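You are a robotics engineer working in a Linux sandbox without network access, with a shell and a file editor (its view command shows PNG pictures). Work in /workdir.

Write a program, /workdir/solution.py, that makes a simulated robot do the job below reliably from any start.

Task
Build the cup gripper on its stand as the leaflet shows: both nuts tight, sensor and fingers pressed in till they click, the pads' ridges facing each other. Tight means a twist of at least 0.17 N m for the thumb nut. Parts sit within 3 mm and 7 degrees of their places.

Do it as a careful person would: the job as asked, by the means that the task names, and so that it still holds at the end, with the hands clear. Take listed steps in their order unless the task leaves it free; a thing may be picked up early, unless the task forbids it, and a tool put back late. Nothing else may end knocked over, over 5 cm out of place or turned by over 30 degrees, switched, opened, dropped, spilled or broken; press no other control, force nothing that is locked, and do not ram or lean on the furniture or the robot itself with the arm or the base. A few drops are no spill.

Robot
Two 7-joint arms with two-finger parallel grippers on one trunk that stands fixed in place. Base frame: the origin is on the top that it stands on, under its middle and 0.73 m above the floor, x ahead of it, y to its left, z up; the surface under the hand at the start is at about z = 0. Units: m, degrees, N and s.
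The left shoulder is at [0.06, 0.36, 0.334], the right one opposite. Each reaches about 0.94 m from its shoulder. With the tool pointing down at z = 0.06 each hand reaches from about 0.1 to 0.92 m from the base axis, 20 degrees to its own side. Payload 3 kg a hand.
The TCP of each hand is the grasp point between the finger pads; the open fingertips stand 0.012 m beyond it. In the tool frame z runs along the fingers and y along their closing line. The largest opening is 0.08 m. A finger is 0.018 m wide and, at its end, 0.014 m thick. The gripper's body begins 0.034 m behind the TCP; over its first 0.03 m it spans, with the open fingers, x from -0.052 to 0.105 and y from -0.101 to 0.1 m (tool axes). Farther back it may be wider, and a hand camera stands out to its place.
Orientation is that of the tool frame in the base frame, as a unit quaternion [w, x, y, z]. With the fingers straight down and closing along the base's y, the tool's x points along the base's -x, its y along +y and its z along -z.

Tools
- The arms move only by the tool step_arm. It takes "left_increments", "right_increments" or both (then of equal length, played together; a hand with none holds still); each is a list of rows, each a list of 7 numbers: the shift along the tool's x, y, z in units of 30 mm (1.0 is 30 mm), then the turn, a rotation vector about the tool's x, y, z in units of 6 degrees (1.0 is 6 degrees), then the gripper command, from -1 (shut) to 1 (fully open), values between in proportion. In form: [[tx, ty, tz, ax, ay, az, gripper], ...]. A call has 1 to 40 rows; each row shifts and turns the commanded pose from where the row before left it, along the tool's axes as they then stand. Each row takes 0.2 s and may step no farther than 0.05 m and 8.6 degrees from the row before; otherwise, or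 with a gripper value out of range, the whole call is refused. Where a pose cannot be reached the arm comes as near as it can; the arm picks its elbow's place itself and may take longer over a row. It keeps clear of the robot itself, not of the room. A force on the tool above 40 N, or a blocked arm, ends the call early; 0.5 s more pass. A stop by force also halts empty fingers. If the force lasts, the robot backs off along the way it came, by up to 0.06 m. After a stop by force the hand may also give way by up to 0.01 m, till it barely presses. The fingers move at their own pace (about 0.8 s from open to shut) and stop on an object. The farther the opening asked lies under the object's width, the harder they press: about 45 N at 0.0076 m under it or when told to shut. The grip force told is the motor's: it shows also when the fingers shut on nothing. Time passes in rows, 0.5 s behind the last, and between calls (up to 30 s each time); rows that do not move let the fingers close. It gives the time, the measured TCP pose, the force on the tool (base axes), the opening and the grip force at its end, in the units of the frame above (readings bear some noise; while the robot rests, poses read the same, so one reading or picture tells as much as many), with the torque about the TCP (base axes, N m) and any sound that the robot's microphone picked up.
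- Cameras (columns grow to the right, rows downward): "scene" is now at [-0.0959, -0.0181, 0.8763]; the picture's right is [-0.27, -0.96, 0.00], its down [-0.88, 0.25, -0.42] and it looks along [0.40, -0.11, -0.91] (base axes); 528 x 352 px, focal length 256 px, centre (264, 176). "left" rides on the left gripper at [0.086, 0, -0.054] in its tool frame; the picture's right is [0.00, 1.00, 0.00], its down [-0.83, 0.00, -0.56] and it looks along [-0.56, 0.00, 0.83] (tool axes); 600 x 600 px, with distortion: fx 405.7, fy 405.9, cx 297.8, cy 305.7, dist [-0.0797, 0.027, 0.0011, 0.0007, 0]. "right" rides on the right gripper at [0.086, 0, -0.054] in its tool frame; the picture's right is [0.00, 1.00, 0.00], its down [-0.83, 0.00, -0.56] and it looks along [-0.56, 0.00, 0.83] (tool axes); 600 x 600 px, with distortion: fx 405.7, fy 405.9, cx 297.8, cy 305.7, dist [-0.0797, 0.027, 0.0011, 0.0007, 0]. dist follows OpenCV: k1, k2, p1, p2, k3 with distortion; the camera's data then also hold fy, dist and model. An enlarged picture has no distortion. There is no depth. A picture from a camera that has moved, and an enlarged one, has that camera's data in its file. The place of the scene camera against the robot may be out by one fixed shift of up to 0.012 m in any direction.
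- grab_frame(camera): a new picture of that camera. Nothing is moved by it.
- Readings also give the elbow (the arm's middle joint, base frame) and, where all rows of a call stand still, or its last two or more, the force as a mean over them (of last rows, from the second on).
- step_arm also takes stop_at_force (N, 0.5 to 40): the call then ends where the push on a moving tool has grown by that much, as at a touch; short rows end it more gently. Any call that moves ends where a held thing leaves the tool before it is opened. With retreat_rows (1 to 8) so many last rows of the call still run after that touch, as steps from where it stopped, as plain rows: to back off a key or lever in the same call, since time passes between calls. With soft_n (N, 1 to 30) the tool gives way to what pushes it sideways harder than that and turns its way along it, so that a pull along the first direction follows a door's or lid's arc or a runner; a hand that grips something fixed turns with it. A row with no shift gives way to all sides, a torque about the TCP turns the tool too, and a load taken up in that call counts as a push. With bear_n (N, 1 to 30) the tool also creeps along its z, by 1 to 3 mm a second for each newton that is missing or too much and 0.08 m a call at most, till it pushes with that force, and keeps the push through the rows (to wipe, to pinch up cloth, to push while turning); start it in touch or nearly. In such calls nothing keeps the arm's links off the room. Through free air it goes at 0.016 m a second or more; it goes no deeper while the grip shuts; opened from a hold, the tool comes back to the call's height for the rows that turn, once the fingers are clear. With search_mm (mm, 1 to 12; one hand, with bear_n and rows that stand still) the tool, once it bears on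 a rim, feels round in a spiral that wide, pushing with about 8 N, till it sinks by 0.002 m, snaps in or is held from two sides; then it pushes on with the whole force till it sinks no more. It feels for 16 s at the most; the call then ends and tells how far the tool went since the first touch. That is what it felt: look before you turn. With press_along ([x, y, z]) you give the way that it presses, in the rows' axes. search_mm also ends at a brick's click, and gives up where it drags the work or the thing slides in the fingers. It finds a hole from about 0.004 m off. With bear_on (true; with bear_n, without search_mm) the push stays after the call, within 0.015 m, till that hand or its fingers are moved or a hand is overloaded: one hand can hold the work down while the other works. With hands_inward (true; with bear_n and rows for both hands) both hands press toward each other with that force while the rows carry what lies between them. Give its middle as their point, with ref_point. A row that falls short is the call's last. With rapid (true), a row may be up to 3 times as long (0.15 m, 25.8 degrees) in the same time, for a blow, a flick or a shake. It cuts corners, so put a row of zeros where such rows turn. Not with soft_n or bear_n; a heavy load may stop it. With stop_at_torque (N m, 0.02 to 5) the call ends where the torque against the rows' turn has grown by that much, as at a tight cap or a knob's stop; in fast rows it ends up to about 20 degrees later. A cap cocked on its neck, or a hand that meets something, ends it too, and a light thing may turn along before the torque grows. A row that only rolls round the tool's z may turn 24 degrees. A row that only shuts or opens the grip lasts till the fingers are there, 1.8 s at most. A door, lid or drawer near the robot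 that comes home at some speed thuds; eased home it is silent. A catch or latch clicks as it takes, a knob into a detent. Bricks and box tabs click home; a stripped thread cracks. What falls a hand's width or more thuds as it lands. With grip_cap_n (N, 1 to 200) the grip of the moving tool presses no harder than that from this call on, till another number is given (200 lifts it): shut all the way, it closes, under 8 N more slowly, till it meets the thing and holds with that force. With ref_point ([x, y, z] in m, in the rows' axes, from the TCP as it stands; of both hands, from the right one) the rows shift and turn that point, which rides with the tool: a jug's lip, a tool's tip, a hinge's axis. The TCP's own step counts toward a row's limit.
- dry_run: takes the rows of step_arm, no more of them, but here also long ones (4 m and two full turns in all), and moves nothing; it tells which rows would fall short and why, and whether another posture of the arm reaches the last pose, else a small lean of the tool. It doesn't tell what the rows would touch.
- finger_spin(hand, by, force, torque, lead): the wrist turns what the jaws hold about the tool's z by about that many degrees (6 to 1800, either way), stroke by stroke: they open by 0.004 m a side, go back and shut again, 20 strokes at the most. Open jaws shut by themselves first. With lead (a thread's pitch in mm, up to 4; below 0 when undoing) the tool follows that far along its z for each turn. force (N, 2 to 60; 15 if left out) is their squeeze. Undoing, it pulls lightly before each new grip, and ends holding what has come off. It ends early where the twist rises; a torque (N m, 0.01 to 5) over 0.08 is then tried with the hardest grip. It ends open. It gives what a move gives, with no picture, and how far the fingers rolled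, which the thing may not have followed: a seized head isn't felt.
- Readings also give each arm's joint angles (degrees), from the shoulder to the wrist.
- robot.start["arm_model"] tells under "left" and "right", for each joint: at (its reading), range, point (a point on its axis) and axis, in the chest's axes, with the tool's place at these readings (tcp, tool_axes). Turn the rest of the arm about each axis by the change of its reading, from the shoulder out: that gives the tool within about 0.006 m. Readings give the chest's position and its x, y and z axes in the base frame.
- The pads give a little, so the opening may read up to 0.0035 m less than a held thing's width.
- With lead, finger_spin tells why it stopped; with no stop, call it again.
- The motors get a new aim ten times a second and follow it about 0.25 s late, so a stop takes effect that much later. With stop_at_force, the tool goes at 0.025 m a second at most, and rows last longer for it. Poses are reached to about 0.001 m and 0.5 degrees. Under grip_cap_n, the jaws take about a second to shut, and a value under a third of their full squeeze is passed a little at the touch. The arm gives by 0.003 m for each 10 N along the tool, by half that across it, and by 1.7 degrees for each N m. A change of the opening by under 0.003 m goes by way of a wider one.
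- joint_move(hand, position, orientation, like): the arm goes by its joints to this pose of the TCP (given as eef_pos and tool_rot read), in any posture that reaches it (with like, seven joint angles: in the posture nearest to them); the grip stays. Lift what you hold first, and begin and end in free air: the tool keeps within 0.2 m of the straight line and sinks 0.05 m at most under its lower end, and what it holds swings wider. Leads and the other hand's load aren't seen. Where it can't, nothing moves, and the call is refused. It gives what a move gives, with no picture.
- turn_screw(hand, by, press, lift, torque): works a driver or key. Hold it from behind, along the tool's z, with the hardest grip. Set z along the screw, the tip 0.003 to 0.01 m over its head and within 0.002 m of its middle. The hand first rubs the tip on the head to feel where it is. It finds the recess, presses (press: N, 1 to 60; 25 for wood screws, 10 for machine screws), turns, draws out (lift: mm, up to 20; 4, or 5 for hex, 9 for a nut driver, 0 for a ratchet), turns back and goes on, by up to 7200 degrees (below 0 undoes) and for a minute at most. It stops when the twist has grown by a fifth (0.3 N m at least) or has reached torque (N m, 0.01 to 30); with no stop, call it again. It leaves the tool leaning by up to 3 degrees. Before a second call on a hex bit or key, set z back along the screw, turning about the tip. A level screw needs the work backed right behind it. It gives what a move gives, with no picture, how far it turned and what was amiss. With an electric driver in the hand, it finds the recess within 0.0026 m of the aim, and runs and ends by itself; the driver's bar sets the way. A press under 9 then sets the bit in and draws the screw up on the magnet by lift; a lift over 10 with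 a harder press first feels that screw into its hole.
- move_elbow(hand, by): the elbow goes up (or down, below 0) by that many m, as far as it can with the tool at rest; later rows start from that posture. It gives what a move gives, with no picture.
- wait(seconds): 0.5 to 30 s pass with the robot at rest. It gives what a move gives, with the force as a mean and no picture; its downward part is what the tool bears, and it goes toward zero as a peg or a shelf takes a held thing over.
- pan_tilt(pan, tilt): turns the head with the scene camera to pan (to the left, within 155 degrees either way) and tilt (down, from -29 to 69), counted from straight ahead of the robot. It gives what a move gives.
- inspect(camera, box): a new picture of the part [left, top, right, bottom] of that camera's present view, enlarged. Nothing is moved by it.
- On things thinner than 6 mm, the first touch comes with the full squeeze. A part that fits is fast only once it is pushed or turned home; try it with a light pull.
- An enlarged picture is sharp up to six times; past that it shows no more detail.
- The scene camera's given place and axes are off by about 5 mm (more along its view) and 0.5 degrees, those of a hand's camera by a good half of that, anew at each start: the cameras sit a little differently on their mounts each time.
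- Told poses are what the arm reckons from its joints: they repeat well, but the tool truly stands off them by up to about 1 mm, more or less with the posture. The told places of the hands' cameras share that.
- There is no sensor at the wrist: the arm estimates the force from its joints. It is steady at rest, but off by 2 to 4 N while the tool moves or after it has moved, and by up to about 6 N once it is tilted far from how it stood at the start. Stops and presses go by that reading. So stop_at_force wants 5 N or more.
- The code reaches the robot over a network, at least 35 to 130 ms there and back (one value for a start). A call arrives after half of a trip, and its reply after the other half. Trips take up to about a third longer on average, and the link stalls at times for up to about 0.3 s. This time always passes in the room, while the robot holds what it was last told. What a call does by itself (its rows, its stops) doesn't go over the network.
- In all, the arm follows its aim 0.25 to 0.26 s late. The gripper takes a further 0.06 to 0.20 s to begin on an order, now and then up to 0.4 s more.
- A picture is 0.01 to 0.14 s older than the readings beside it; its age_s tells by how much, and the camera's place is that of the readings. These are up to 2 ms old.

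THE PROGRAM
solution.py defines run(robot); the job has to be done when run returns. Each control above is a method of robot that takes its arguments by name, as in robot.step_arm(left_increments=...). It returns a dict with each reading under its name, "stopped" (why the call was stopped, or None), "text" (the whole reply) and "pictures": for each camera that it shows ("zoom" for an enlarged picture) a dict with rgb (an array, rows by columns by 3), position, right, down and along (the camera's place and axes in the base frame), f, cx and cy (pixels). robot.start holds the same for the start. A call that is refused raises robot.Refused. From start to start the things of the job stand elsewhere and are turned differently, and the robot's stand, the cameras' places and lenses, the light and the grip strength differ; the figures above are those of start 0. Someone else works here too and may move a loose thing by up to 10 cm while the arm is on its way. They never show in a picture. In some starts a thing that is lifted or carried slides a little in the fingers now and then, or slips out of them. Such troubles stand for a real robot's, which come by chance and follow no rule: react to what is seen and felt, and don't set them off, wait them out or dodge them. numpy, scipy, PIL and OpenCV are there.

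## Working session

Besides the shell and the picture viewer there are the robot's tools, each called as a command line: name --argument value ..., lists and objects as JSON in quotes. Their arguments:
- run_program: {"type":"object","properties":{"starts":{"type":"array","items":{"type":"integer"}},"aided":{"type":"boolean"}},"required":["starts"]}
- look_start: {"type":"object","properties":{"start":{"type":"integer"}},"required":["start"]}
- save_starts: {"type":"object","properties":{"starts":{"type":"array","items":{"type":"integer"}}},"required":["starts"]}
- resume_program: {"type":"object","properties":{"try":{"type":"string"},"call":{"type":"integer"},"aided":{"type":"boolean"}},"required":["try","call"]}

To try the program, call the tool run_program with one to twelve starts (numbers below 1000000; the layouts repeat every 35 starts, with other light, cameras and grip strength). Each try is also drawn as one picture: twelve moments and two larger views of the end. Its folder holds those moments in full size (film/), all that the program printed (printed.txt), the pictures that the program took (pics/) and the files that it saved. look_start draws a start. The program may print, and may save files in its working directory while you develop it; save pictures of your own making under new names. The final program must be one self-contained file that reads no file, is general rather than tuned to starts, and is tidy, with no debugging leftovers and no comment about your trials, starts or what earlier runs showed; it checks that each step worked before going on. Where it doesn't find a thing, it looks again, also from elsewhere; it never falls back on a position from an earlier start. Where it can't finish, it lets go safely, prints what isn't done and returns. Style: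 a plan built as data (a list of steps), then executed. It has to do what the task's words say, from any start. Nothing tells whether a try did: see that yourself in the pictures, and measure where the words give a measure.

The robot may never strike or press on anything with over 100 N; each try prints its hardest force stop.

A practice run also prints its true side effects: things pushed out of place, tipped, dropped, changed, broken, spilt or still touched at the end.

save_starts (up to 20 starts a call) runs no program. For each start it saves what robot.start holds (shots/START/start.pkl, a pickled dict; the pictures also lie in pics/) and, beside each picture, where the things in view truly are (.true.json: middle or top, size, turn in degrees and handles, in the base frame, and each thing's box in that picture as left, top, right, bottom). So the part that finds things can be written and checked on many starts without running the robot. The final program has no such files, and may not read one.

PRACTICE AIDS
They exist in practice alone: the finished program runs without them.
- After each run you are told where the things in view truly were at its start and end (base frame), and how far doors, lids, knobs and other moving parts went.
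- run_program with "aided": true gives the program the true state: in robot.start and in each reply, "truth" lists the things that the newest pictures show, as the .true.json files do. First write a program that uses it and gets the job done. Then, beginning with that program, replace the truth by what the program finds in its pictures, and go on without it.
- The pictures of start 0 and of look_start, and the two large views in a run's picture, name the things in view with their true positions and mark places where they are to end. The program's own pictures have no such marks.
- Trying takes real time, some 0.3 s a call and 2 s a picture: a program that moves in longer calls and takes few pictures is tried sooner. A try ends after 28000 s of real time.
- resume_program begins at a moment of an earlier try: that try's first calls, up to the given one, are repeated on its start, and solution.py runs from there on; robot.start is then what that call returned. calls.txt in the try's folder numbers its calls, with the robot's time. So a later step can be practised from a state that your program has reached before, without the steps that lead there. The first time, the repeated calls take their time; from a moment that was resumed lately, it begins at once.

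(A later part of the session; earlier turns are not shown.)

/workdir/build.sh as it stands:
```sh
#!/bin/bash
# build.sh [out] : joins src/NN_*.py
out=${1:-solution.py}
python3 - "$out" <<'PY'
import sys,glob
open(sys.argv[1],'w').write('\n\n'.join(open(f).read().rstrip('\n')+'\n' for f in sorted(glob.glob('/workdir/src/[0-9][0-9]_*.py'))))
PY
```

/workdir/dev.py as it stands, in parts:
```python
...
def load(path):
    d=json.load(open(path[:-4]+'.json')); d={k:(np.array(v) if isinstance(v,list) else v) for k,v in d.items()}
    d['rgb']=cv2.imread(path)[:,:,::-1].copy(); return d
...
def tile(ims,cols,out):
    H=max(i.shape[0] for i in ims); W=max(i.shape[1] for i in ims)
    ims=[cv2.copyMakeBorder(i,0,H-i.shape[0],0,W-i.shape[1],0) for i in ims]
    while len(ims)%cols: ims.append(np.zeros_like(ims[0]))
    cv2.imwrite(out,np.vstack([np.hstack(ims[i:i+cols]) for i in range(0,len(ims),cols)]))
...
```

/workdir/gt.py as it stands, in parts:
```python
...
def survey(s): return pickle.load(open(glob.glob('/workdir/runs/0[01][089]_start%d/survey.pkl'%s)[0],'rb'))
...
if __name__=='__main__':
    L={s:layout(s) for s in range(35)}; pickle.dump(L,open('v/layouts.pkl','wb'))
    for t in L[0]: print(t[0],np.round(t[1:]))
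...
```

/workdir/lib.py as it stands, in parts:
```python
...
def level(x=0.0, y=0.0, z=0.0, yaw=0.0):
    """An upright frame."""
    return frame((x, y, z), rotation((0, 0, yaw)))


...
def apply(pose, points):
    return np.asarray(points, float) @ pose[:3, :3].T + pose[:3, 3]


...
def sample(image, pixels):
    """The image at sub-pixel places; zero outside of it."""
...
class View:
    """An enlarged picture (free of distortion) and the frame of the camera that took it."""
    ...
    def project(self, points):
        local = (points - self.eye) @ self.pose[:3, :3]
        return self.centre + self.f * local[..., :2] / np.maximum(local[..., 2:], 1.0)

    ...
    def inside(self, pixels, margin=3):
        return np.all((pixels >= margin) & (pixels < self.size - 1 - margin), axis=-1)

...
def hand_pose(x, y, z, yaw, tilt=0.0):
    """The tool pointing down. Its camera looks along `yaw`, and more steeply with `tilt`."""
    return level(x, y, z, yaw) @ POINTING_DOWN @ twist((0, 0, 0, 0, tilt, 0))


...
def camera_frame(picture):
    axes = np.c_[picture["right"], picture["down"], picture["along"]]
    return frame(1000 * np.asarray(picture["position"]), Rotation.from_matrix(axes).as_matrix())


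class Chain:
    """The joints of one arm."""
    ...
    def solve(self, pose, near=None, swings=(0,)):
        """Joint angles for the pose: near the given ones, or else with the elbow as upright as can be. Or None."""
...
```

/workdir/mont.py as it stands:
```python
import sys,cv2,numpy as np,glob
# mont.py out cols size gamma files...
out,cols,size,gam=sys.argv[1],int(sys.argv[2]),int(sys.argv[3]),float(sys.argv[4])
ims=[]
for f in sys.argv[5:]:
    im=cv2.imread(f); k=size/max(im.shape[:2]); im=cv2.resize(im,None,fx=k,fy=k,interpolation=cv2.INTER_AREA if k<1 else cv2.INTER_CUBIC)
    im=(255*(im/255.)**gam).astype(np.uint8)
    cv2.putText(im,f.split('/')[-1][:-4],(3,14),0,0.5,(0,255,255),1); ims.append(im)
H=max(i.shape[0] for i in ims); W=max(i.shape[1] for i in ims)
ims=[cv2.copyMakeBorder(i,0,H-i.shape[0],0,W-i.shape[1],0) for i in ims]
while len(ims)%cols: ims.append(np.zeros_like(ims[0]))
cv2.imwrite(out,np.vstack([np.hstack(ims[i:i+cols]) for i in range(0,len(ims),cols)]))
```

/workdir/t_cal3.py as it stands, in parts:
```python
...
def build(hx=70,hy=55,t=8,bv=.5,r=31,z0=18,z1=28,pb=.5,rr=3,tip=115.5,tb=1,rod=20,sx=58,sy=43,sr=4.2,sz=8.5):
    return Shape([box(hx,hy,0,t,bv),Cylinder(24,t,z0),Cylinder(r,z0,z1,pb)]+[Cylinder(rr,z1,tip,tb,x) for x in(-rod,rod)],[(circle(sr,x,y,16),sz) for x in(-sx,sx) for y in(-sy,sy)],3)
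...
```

View /workdir/v/a.png

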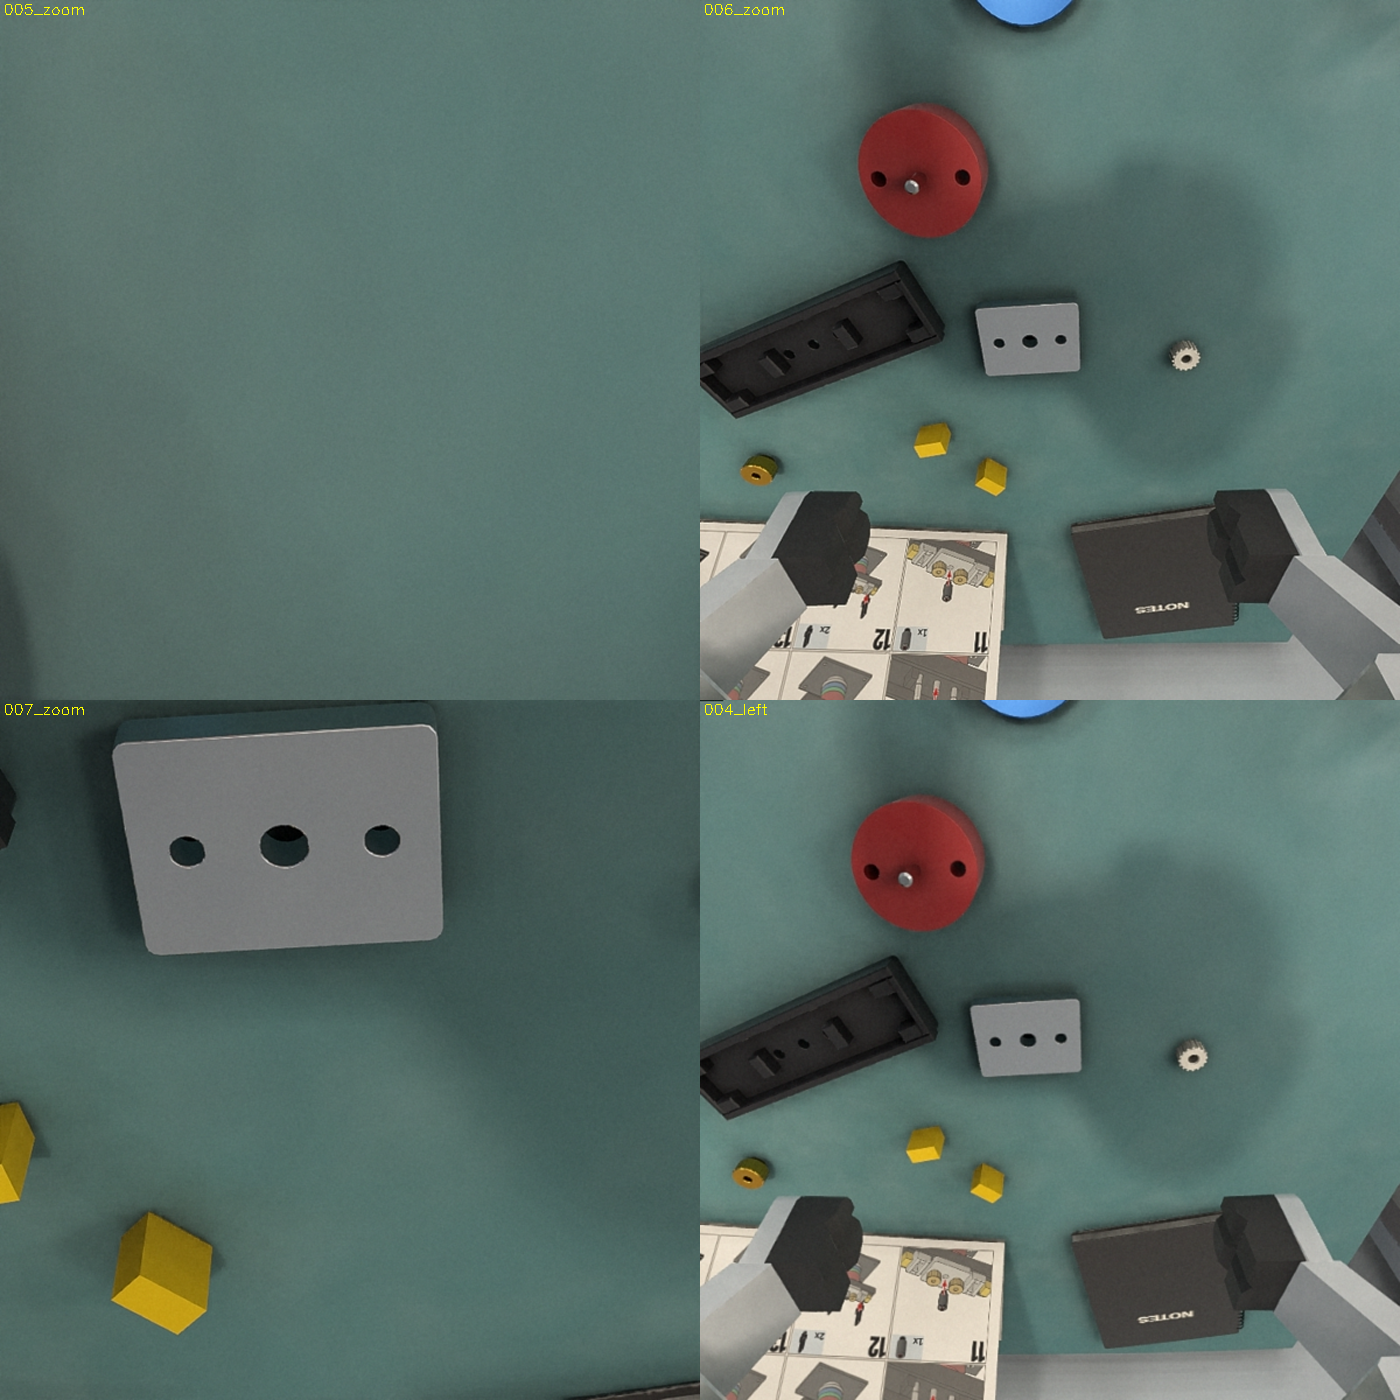

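```bash
cd /workdir && python3 mont.py v/a.png 5 360 1.0 runs/003_start0/pics/0{01,02,03,04,05,06,07,08,09,10,11,12,13,14}_zoom.png
```

```text
(no output)
```

View /workdir/v/a.png

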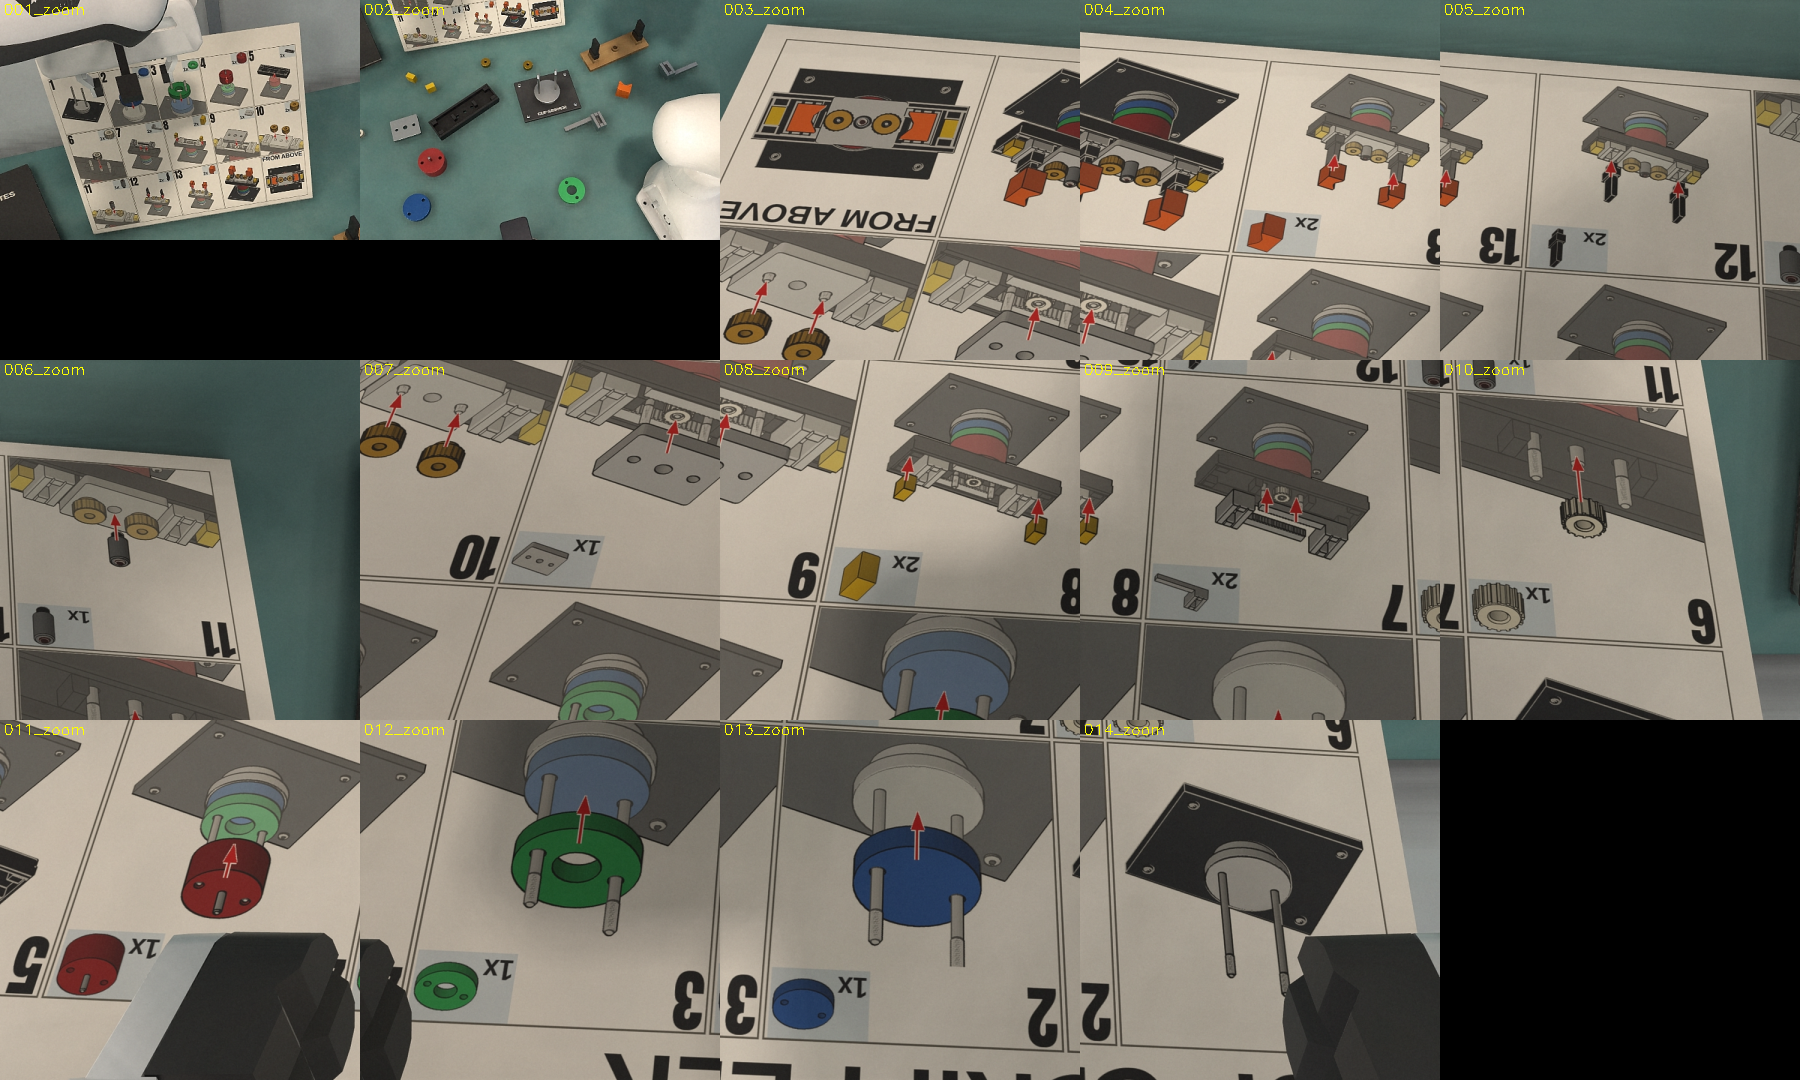

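```bash
cd /workdir && export OMP_NUM_THREADS=1 && ./build.sh lib.py && cat > t_leaf.py <<'E'
from dev import *
from lib import *
import gt,pickle
LAY=pickle.load(open('v/layouts.pkl','rb'))
ims=[]
for s in range(35):
    V,_=gt.survey(s); t=[t for t in LAY[s] if t[0]=='leaflet'][0]; P=level(t[1],t[2],0,t[4])
    u,w=np.meshgrid(np.linspace(-215,215,330),np.linspace(1,0,200))
    pts=apply(P,np.stack([u,-96*(1-w),265*w],-1).reshape(-1,3)); out=np.zeros((200*330,3),'u1')
    for k,p,tool in V:
        if k!='scene': continue
        v=View(p,camera_frame(p)); px=v.project(pts); ok=v.inside(px,1)
        if ok.any(): out[ok]=sample(p['rgb'],px[ok])
    im=out.reshape(200,330,3)[:,:,::-1].copy(); cv2.putText(im,str(s),(3,15),0,.6,(0,255,255),2); ims.append(im)
tile(ims,6,'v/a.png')
E
python3 t_leaf.py
```

```text
Traceback (most recent call last):
  File "/workdir/t_leaf.py", line 7, in <module>
    V,_=gt.survey(s); t=[t for t in LAY[s] if t[0]=='leaflet'][0]; P=level(t[1],t[2],0,t[4])
                        ~~~~~~~~~~~~~~~~~~~~~~~~~~~~~~~~~~~~~~^^^
IndexError: list index out of range
```

View /workdir/v/a.png

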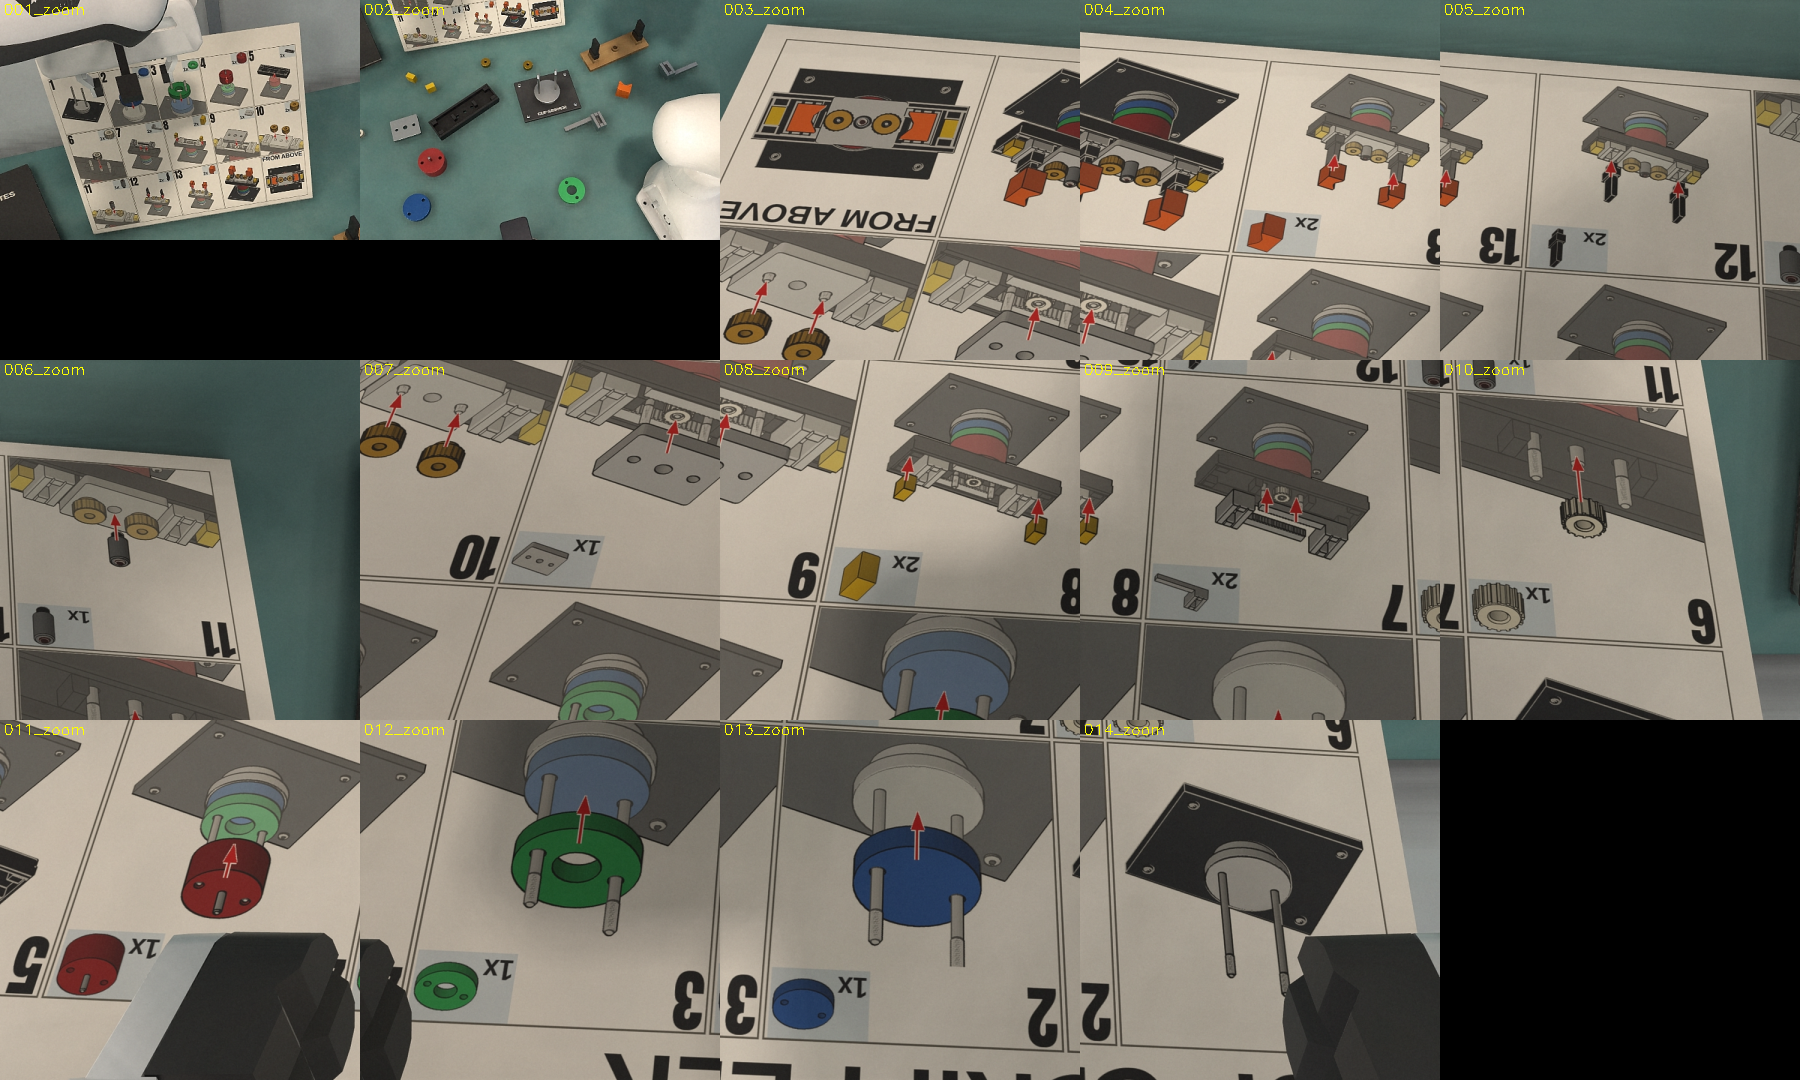

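```bash
cd /workdir && export OMP_NUM_THREADS=1 && sed -i "s/^    V,_=gt.survey(s); t=/    if not any(t[0]=='leaflet' for t in LAY[s]): print('no leaflet',s); continue\n    V,_=gt.survey(s); t=/" t_leaf.py && python3 t_leaf.py && python3 -c "
import cv2; im=cv2.imread('v/a.png'); cv2.imwrite('v/b.png',cv2.resize(im,None,fx=.85,fy=.85,interpolation=cv2.INTER_AREA))"
```

```text
no leaflet 4
no leaflet 5
no leaflet 6
no leaflet 13
no leaflet 14
no leaflet 22
no leaflet 25
no leaflet 29
no leaflet 33
```

View /workdir/v/b.png

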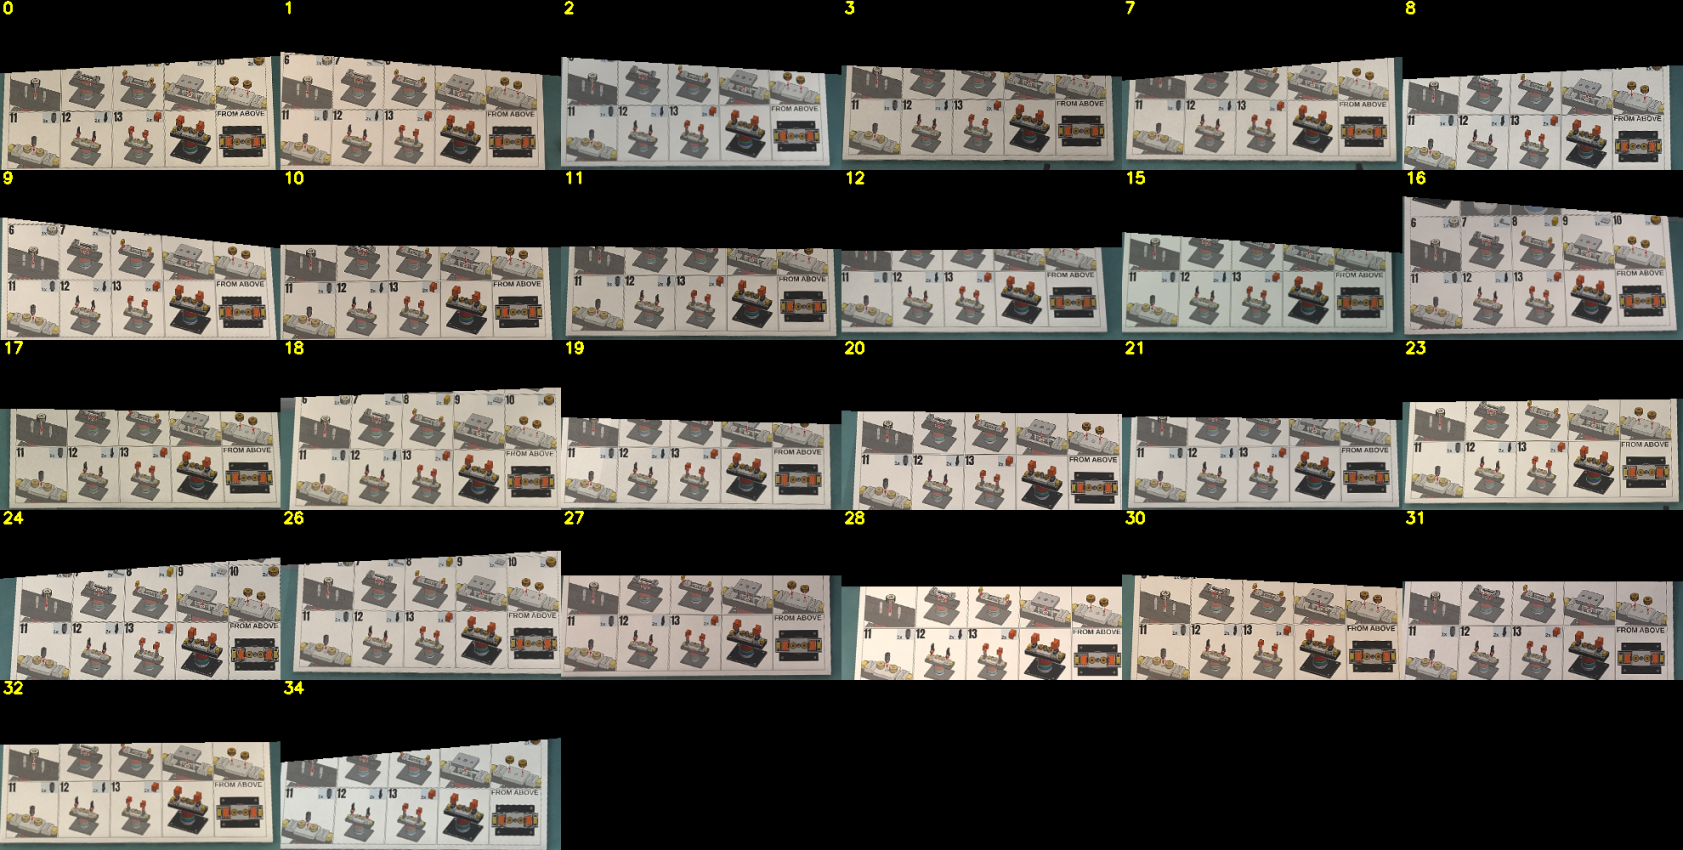

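```bash
cd /workdir && sed -n '/^# ---- exp/,$p' runs/010_start24/solution.py | head -50; tail -32 runs/010_start24/solution.py | cut -c1-220; cat t_det.py; python3 - <<'E'
import pickle,numpy as np
np.set_printoptions(precision=3,suppress=True,linewidth=170)
for s in (0,5,17):
    st=pickle.load(open('shots/%d/start.pkl'%s,'rb'))
    print(s,st['left_eef_pos'],st['right_eef_pos'],[ (k,st[k]) for k in st if 'pan' in k])
m=st['arm_model']['left']; print(np.array(m['range']).T, m['at']); print(np.array(m['point']))
L=pickle.load(open('v/layouts.pkl','rb'))
print([tuple(int(v) for v in (t[1],t[2],t[4])) for s in L for t in L[s] if t[0]=='leaflet'])
print([tuple(int(v) for v in (t[1],t[2])) for s in L for t in L[s] if t[0]=='notebook'])
print([tuple(int(v) for v in (t[1],t[2],t[4])) for s in L for t in L[s] if t[0]=='holder'])
E
```

```text
def run(robot):
    import pickle
    L,R=Arm(robot,'left'),Arm(robot,'right')
    out=[];truth={}
    def note(r):
        for t in r.get('truth',[]): truth[t['name'],tuple(np.round(t['centre'],2))]=t
    note(robot.start)
    def park(a):
        b=np.radians(60); return hand_pose(60+420*np.cos(b),a.side*(360+420*np.sin(b)),380,60*a.side)
    for a in (L,R):
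        a.move(frame((*a.pose[:2,3],380),a.pose[:3,:3]))
    for a in (L,R):
        if not a.jump(park(a)): print('no park')
    robot.pan_tilt(pan=0,tilt=65)
    r=robot.grab_frame(camera='scene'); p=r['pictures']['scene']; note(r)
    whole=View(p,camera_frame(p)); out.append(('whole',p,None))
    for x in (140,350,570):
        for y in (400,0,-400):
            c=whole.project(np.array([x,y,0.])); w=250*whole.scale(np.array([x,y,0.])); h=w*352/528
            c=np.clip(c,(w,h),(528-w,352-h))
            r=robot.inspect(camera='scene',box=[int(round(v)) for v in (c[0]-w,c[1]-h,c[0]+w,c[1]+h)]); note(r)
            out.append(('scene',r['pictures']['zoom'],None))
    for a in (L,R):
        for x,y,yaw in ((450,400,0),(330,100,-45)):
            if not a.jump(hand_pose(x,y*a.side,350,yaw*a.side,25)): print('no jump',x,y)
            a.rest()
            for bx in ([0,70,350,420],[250,70,600,420]):
                r=robot.inspect(camera=a.name,box=bx); note(r)
                out.append((a.name,r['pictures']['zoom'],a.pose))
        a.jump(park(a))
    robot.pan_tilt(pan=0,tilt=-29)
    pickle.dump((out,list(truth.values())),open('survey.pkl','wb'))
from dev import *
from lib import *
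import gt,pickle,collections,sys,time
cv2.setNumThreads(1)
LAY=pickle.load(open('v/layouts.pkl','rb'))
def park(side):
    b=np.radians(60); return hand_pose(60+420*np.cos(b),side*(360+420*np.sin(b)),380,60*side)
res={}
for s in range(int(sys.argv[1]),35,int(sys.argv[2])):
    st=pickle.load(open('shots/%d/start.pkl'%s,'rb')); t0=time.time()
    ch={n:Chain(st['arm_model'][n],np.array(st['chest position'])) for n in('left','right')}
    links={n:ch[n].links(ch[n].solve(park(1 if n=='left' else -1))) for n in ch}
    V,_=gt.survey(s); R=[]
    for i,(cam,p,tool) in enumerate(V):
        if i==0: continue
        v=View(p,camera_frame(p))
        sc=[(ROBOT,np.eye(4))]+sum([links[n] for n in ch if n!=cam],[])+([(jaws(80),tool)] if tool is not None else [])
        for k in LOOKS:
            if k=='finger': continue
            for t in detect(v,k,sc): R.append((i,cam,k,t.pose,t.score,features(v,k,t.pose,sc)))
    res[s]=R; pass
pickle.dump(res,open('v/det%s.pkl'%sys.argv[1],'wb'))
0 [0.5521, 0.0112, 0.3461] [0.382, -0.4354, 0.3497] [('head pan, tilt', [-15.8, 65.5])]
5 [0.4561, 0.2775, 0.3914] [0.4832, -0.0427, 0.3857] [('head pan, tilt', [4.7, 64.6])]
17 [0.5566, 0.0601, 0.3565] [0.5179, -0.2953, 0.3911] [('head pan, tilt', [-7.4, 62.0])]
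[[-164.  -99. -164.    6. -164.  -33. -209.]
 [ 164.   99.  164.  174.  164.  179.  119.]] [23.97, 4.57, 7.37, 109.22, -0.65, 66.23, 31.55]
[[0.06  0.36  0.   ]
 [0.06  0.36  0.   ]
 [0.083 0.35  0.315]
 [0.153 0.307 0.308]
 [0.481 0.106 0.229]
 [0.481 0.106 0.229]
 [0.556 0.06  0.122]]
[(662, -52, -95), (662, 90, -83), (667, -19, -85), (676, 67, -87), (674, -74, -97), (682, 64, -94), (660, -38, -81), (691, 17, -89), (691, 28, -89), (695, -227, -91), (682, 159, -84), (607, -81, -84), (676, -98, -89), (640, 49, -93), (700, 93, -88), (682, 38, -89), (692, 35, -89), (654, 105, -91), (647, 88, -96), (627, 17, -94), (665, 111, -90), (689, 150, -90), (678, 64, -86), (677, 110, -90), (663, 16, -91), (675, 110, -97)]
[(660, 320), (660, 420), (660, 570), (660, 420), (660, 520), (660, 420), (660, 420), (660, 320), (660, 420), (610, 420), (660, 320), (610, 520), (660, 520), (660, 420), (660, 520), (610, 470), (660, 420), (660, 520)]
[(437, -351, -80), (483, -131, -83), (478, -367, -90), (493, -98, -103), (436, -209, -88), (467, -133, -74), (490, -255, -88), (342, -134, -69), (461, -346, -87), (485, -381, -81), (453, -416, -59), (340, -248, -90), (476, -36, -103), (405, -318, -90), (453, -377, -118), (425, -223, -90), (445, -242, -82), (494, -374, -108), (461, -245, -90), (473, -137, -96), (353, -43, -79), (357, -253, -80), (465, -135, -90), (532, -157, -94), (478, -224, -94), (506, -43, -97), (351, -386, -60), (484, -240, -96)]
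```

```bash
cd /workdir
export OMP_NUM_THREADS=1; python3 - <<'E'
from dev import *
from lib import *
import pickle,time
st=pickle.load(open('shots/0/start.pkl','rb')); c=Chain(st['arm_model']['left'],np.array(st['chest position']))
for tilt in (0,24,45):
  for r in (150,200,250,300,320,350,400,700,760,800,840):
    t=time.time(); q=c.solve(hand_pose(60+r,360,20,0,tilt)); print(tilt,r,q if q is None else np.round(q),round(1000*(time.time()-t)),'ms')
print(st['text'][-900:])
E
grep -h -i "sound\|heard\|dry" -r runs/0{07,12,13}*/printed.txt | head -10 | cut -c1-400
```

```text
0 150 None 6 ms
0 200 None 5 ms
0 250 [ 25.  20. -39. 171. -62. -14.  49.] 2 ms
0 300 [  0.  15.   0. 170.   0.  -5.   0.] 1 ms
0 320 [  0.  16.  -0. 166.   0.  -3.   0.] 1 ms
0 350 [  0.  18.  -0. 162.   0.   1.   0.] 1 ms
0 400 [  0.  21.  -0. 153.  -0.   6.   0.] 1 ms
0 700 [ 0. 52.  0. 88. -0. 41.  0.] 1 ms
0 760 [ 0. 64.  0. 65. -0. 52. -0.] 1 ms
0 800 None 5 ms
0 840 None 5 ms
24 150 None 5 ms
24 200 [ 47.  14. -36. 171.  30.  25. -20.] 4 ms
24 250 [  0.  13.  -0. 164.  -0.  27.   0.] 1 ms
24 300 [  0.  16.  -0. 156.  -0.  32.   0.] 1 ms
24 320 [  0.  18.  -0. 152.  -0.  34.   0.] 1 ms
24 350 [  0.  21.   0. 147.  -0.  37.   0.] 1 ms
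24 400 [  0.  25.   0. 137.  -0.  42.   0.] 1 ms
24 700 [ 0. 72.  0. 46. -0. 86. -0.] 1 ms
24 760 None 5 ms
24 800 None 5 ms
24 840 None 5 ms
45 150 [  0.  16.  -0. 166.   0.  43.  -0.] 1 ms
45 200 [  0.  19.   0. 158.  -0.  48.  -0.] 1 ms
45 250 [  0.  22.   0. 149.  -0.  54.  -0.] 1 ms
45 300 [  0.  26.   0. 140.  -0.  59.  -0.] 1 ms
45 320 [  0.  28.   0. 136.  -0.  61.  -0.] 1 ms
45 350 [  0.  30.   0. 131.  -0.  64.  -0.] 1 ms
45 400 [  0.  35.   0. 120.  -0.  69.  -0.] 1 ms
45 700 None 5 ms
45 760 None 5 ms
45 800 None 5 ms
45 840 None 5 ms
time: 0.0
left_eef_pos: [0.5521, 0.0112, 0.3461]
left_tool_rot: [0.0, 0.0, 1.0, 0.0]
left_contact_force: [0.0, 0.0, 0.0]
left_ft_torque: [0.0, 0.0, 0.0]
left_width: 0.08
left_gripper_force: 0.0
left_joint angles: [31.1, 9.1, 4.6, 104.8, -0.8, 66.2, 35.9]
left_elbow: [0.1689, 0.2869, 0.633]
right_eef_pos: [0.382, -0.4354, 0.3497]
right_tool_rot: [0.001, -0.001, 1.0, 0.0]
right_contact_force: [0.0, 0.0, 0.0]
right_ft_torque: [0.0, 0.0, 0.0]
right_width: 0.08
right_gripper_force: 0.0
right_joint angles: [-12.8, -40.8, -0.4, 153.3, -0.3, 67.5, -13.0]
right_elbow: [-0.0801, -0.329, 0.627]
chest position: [0.0001, -0.0, 0.334]
chest axes: [[1.0, 0.0004, 0.0], [-0.0004, 1.0, 0.0], [0.0, 0.0, 1.0]]
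head pan, tilt: [-15.8, 65.5]
```

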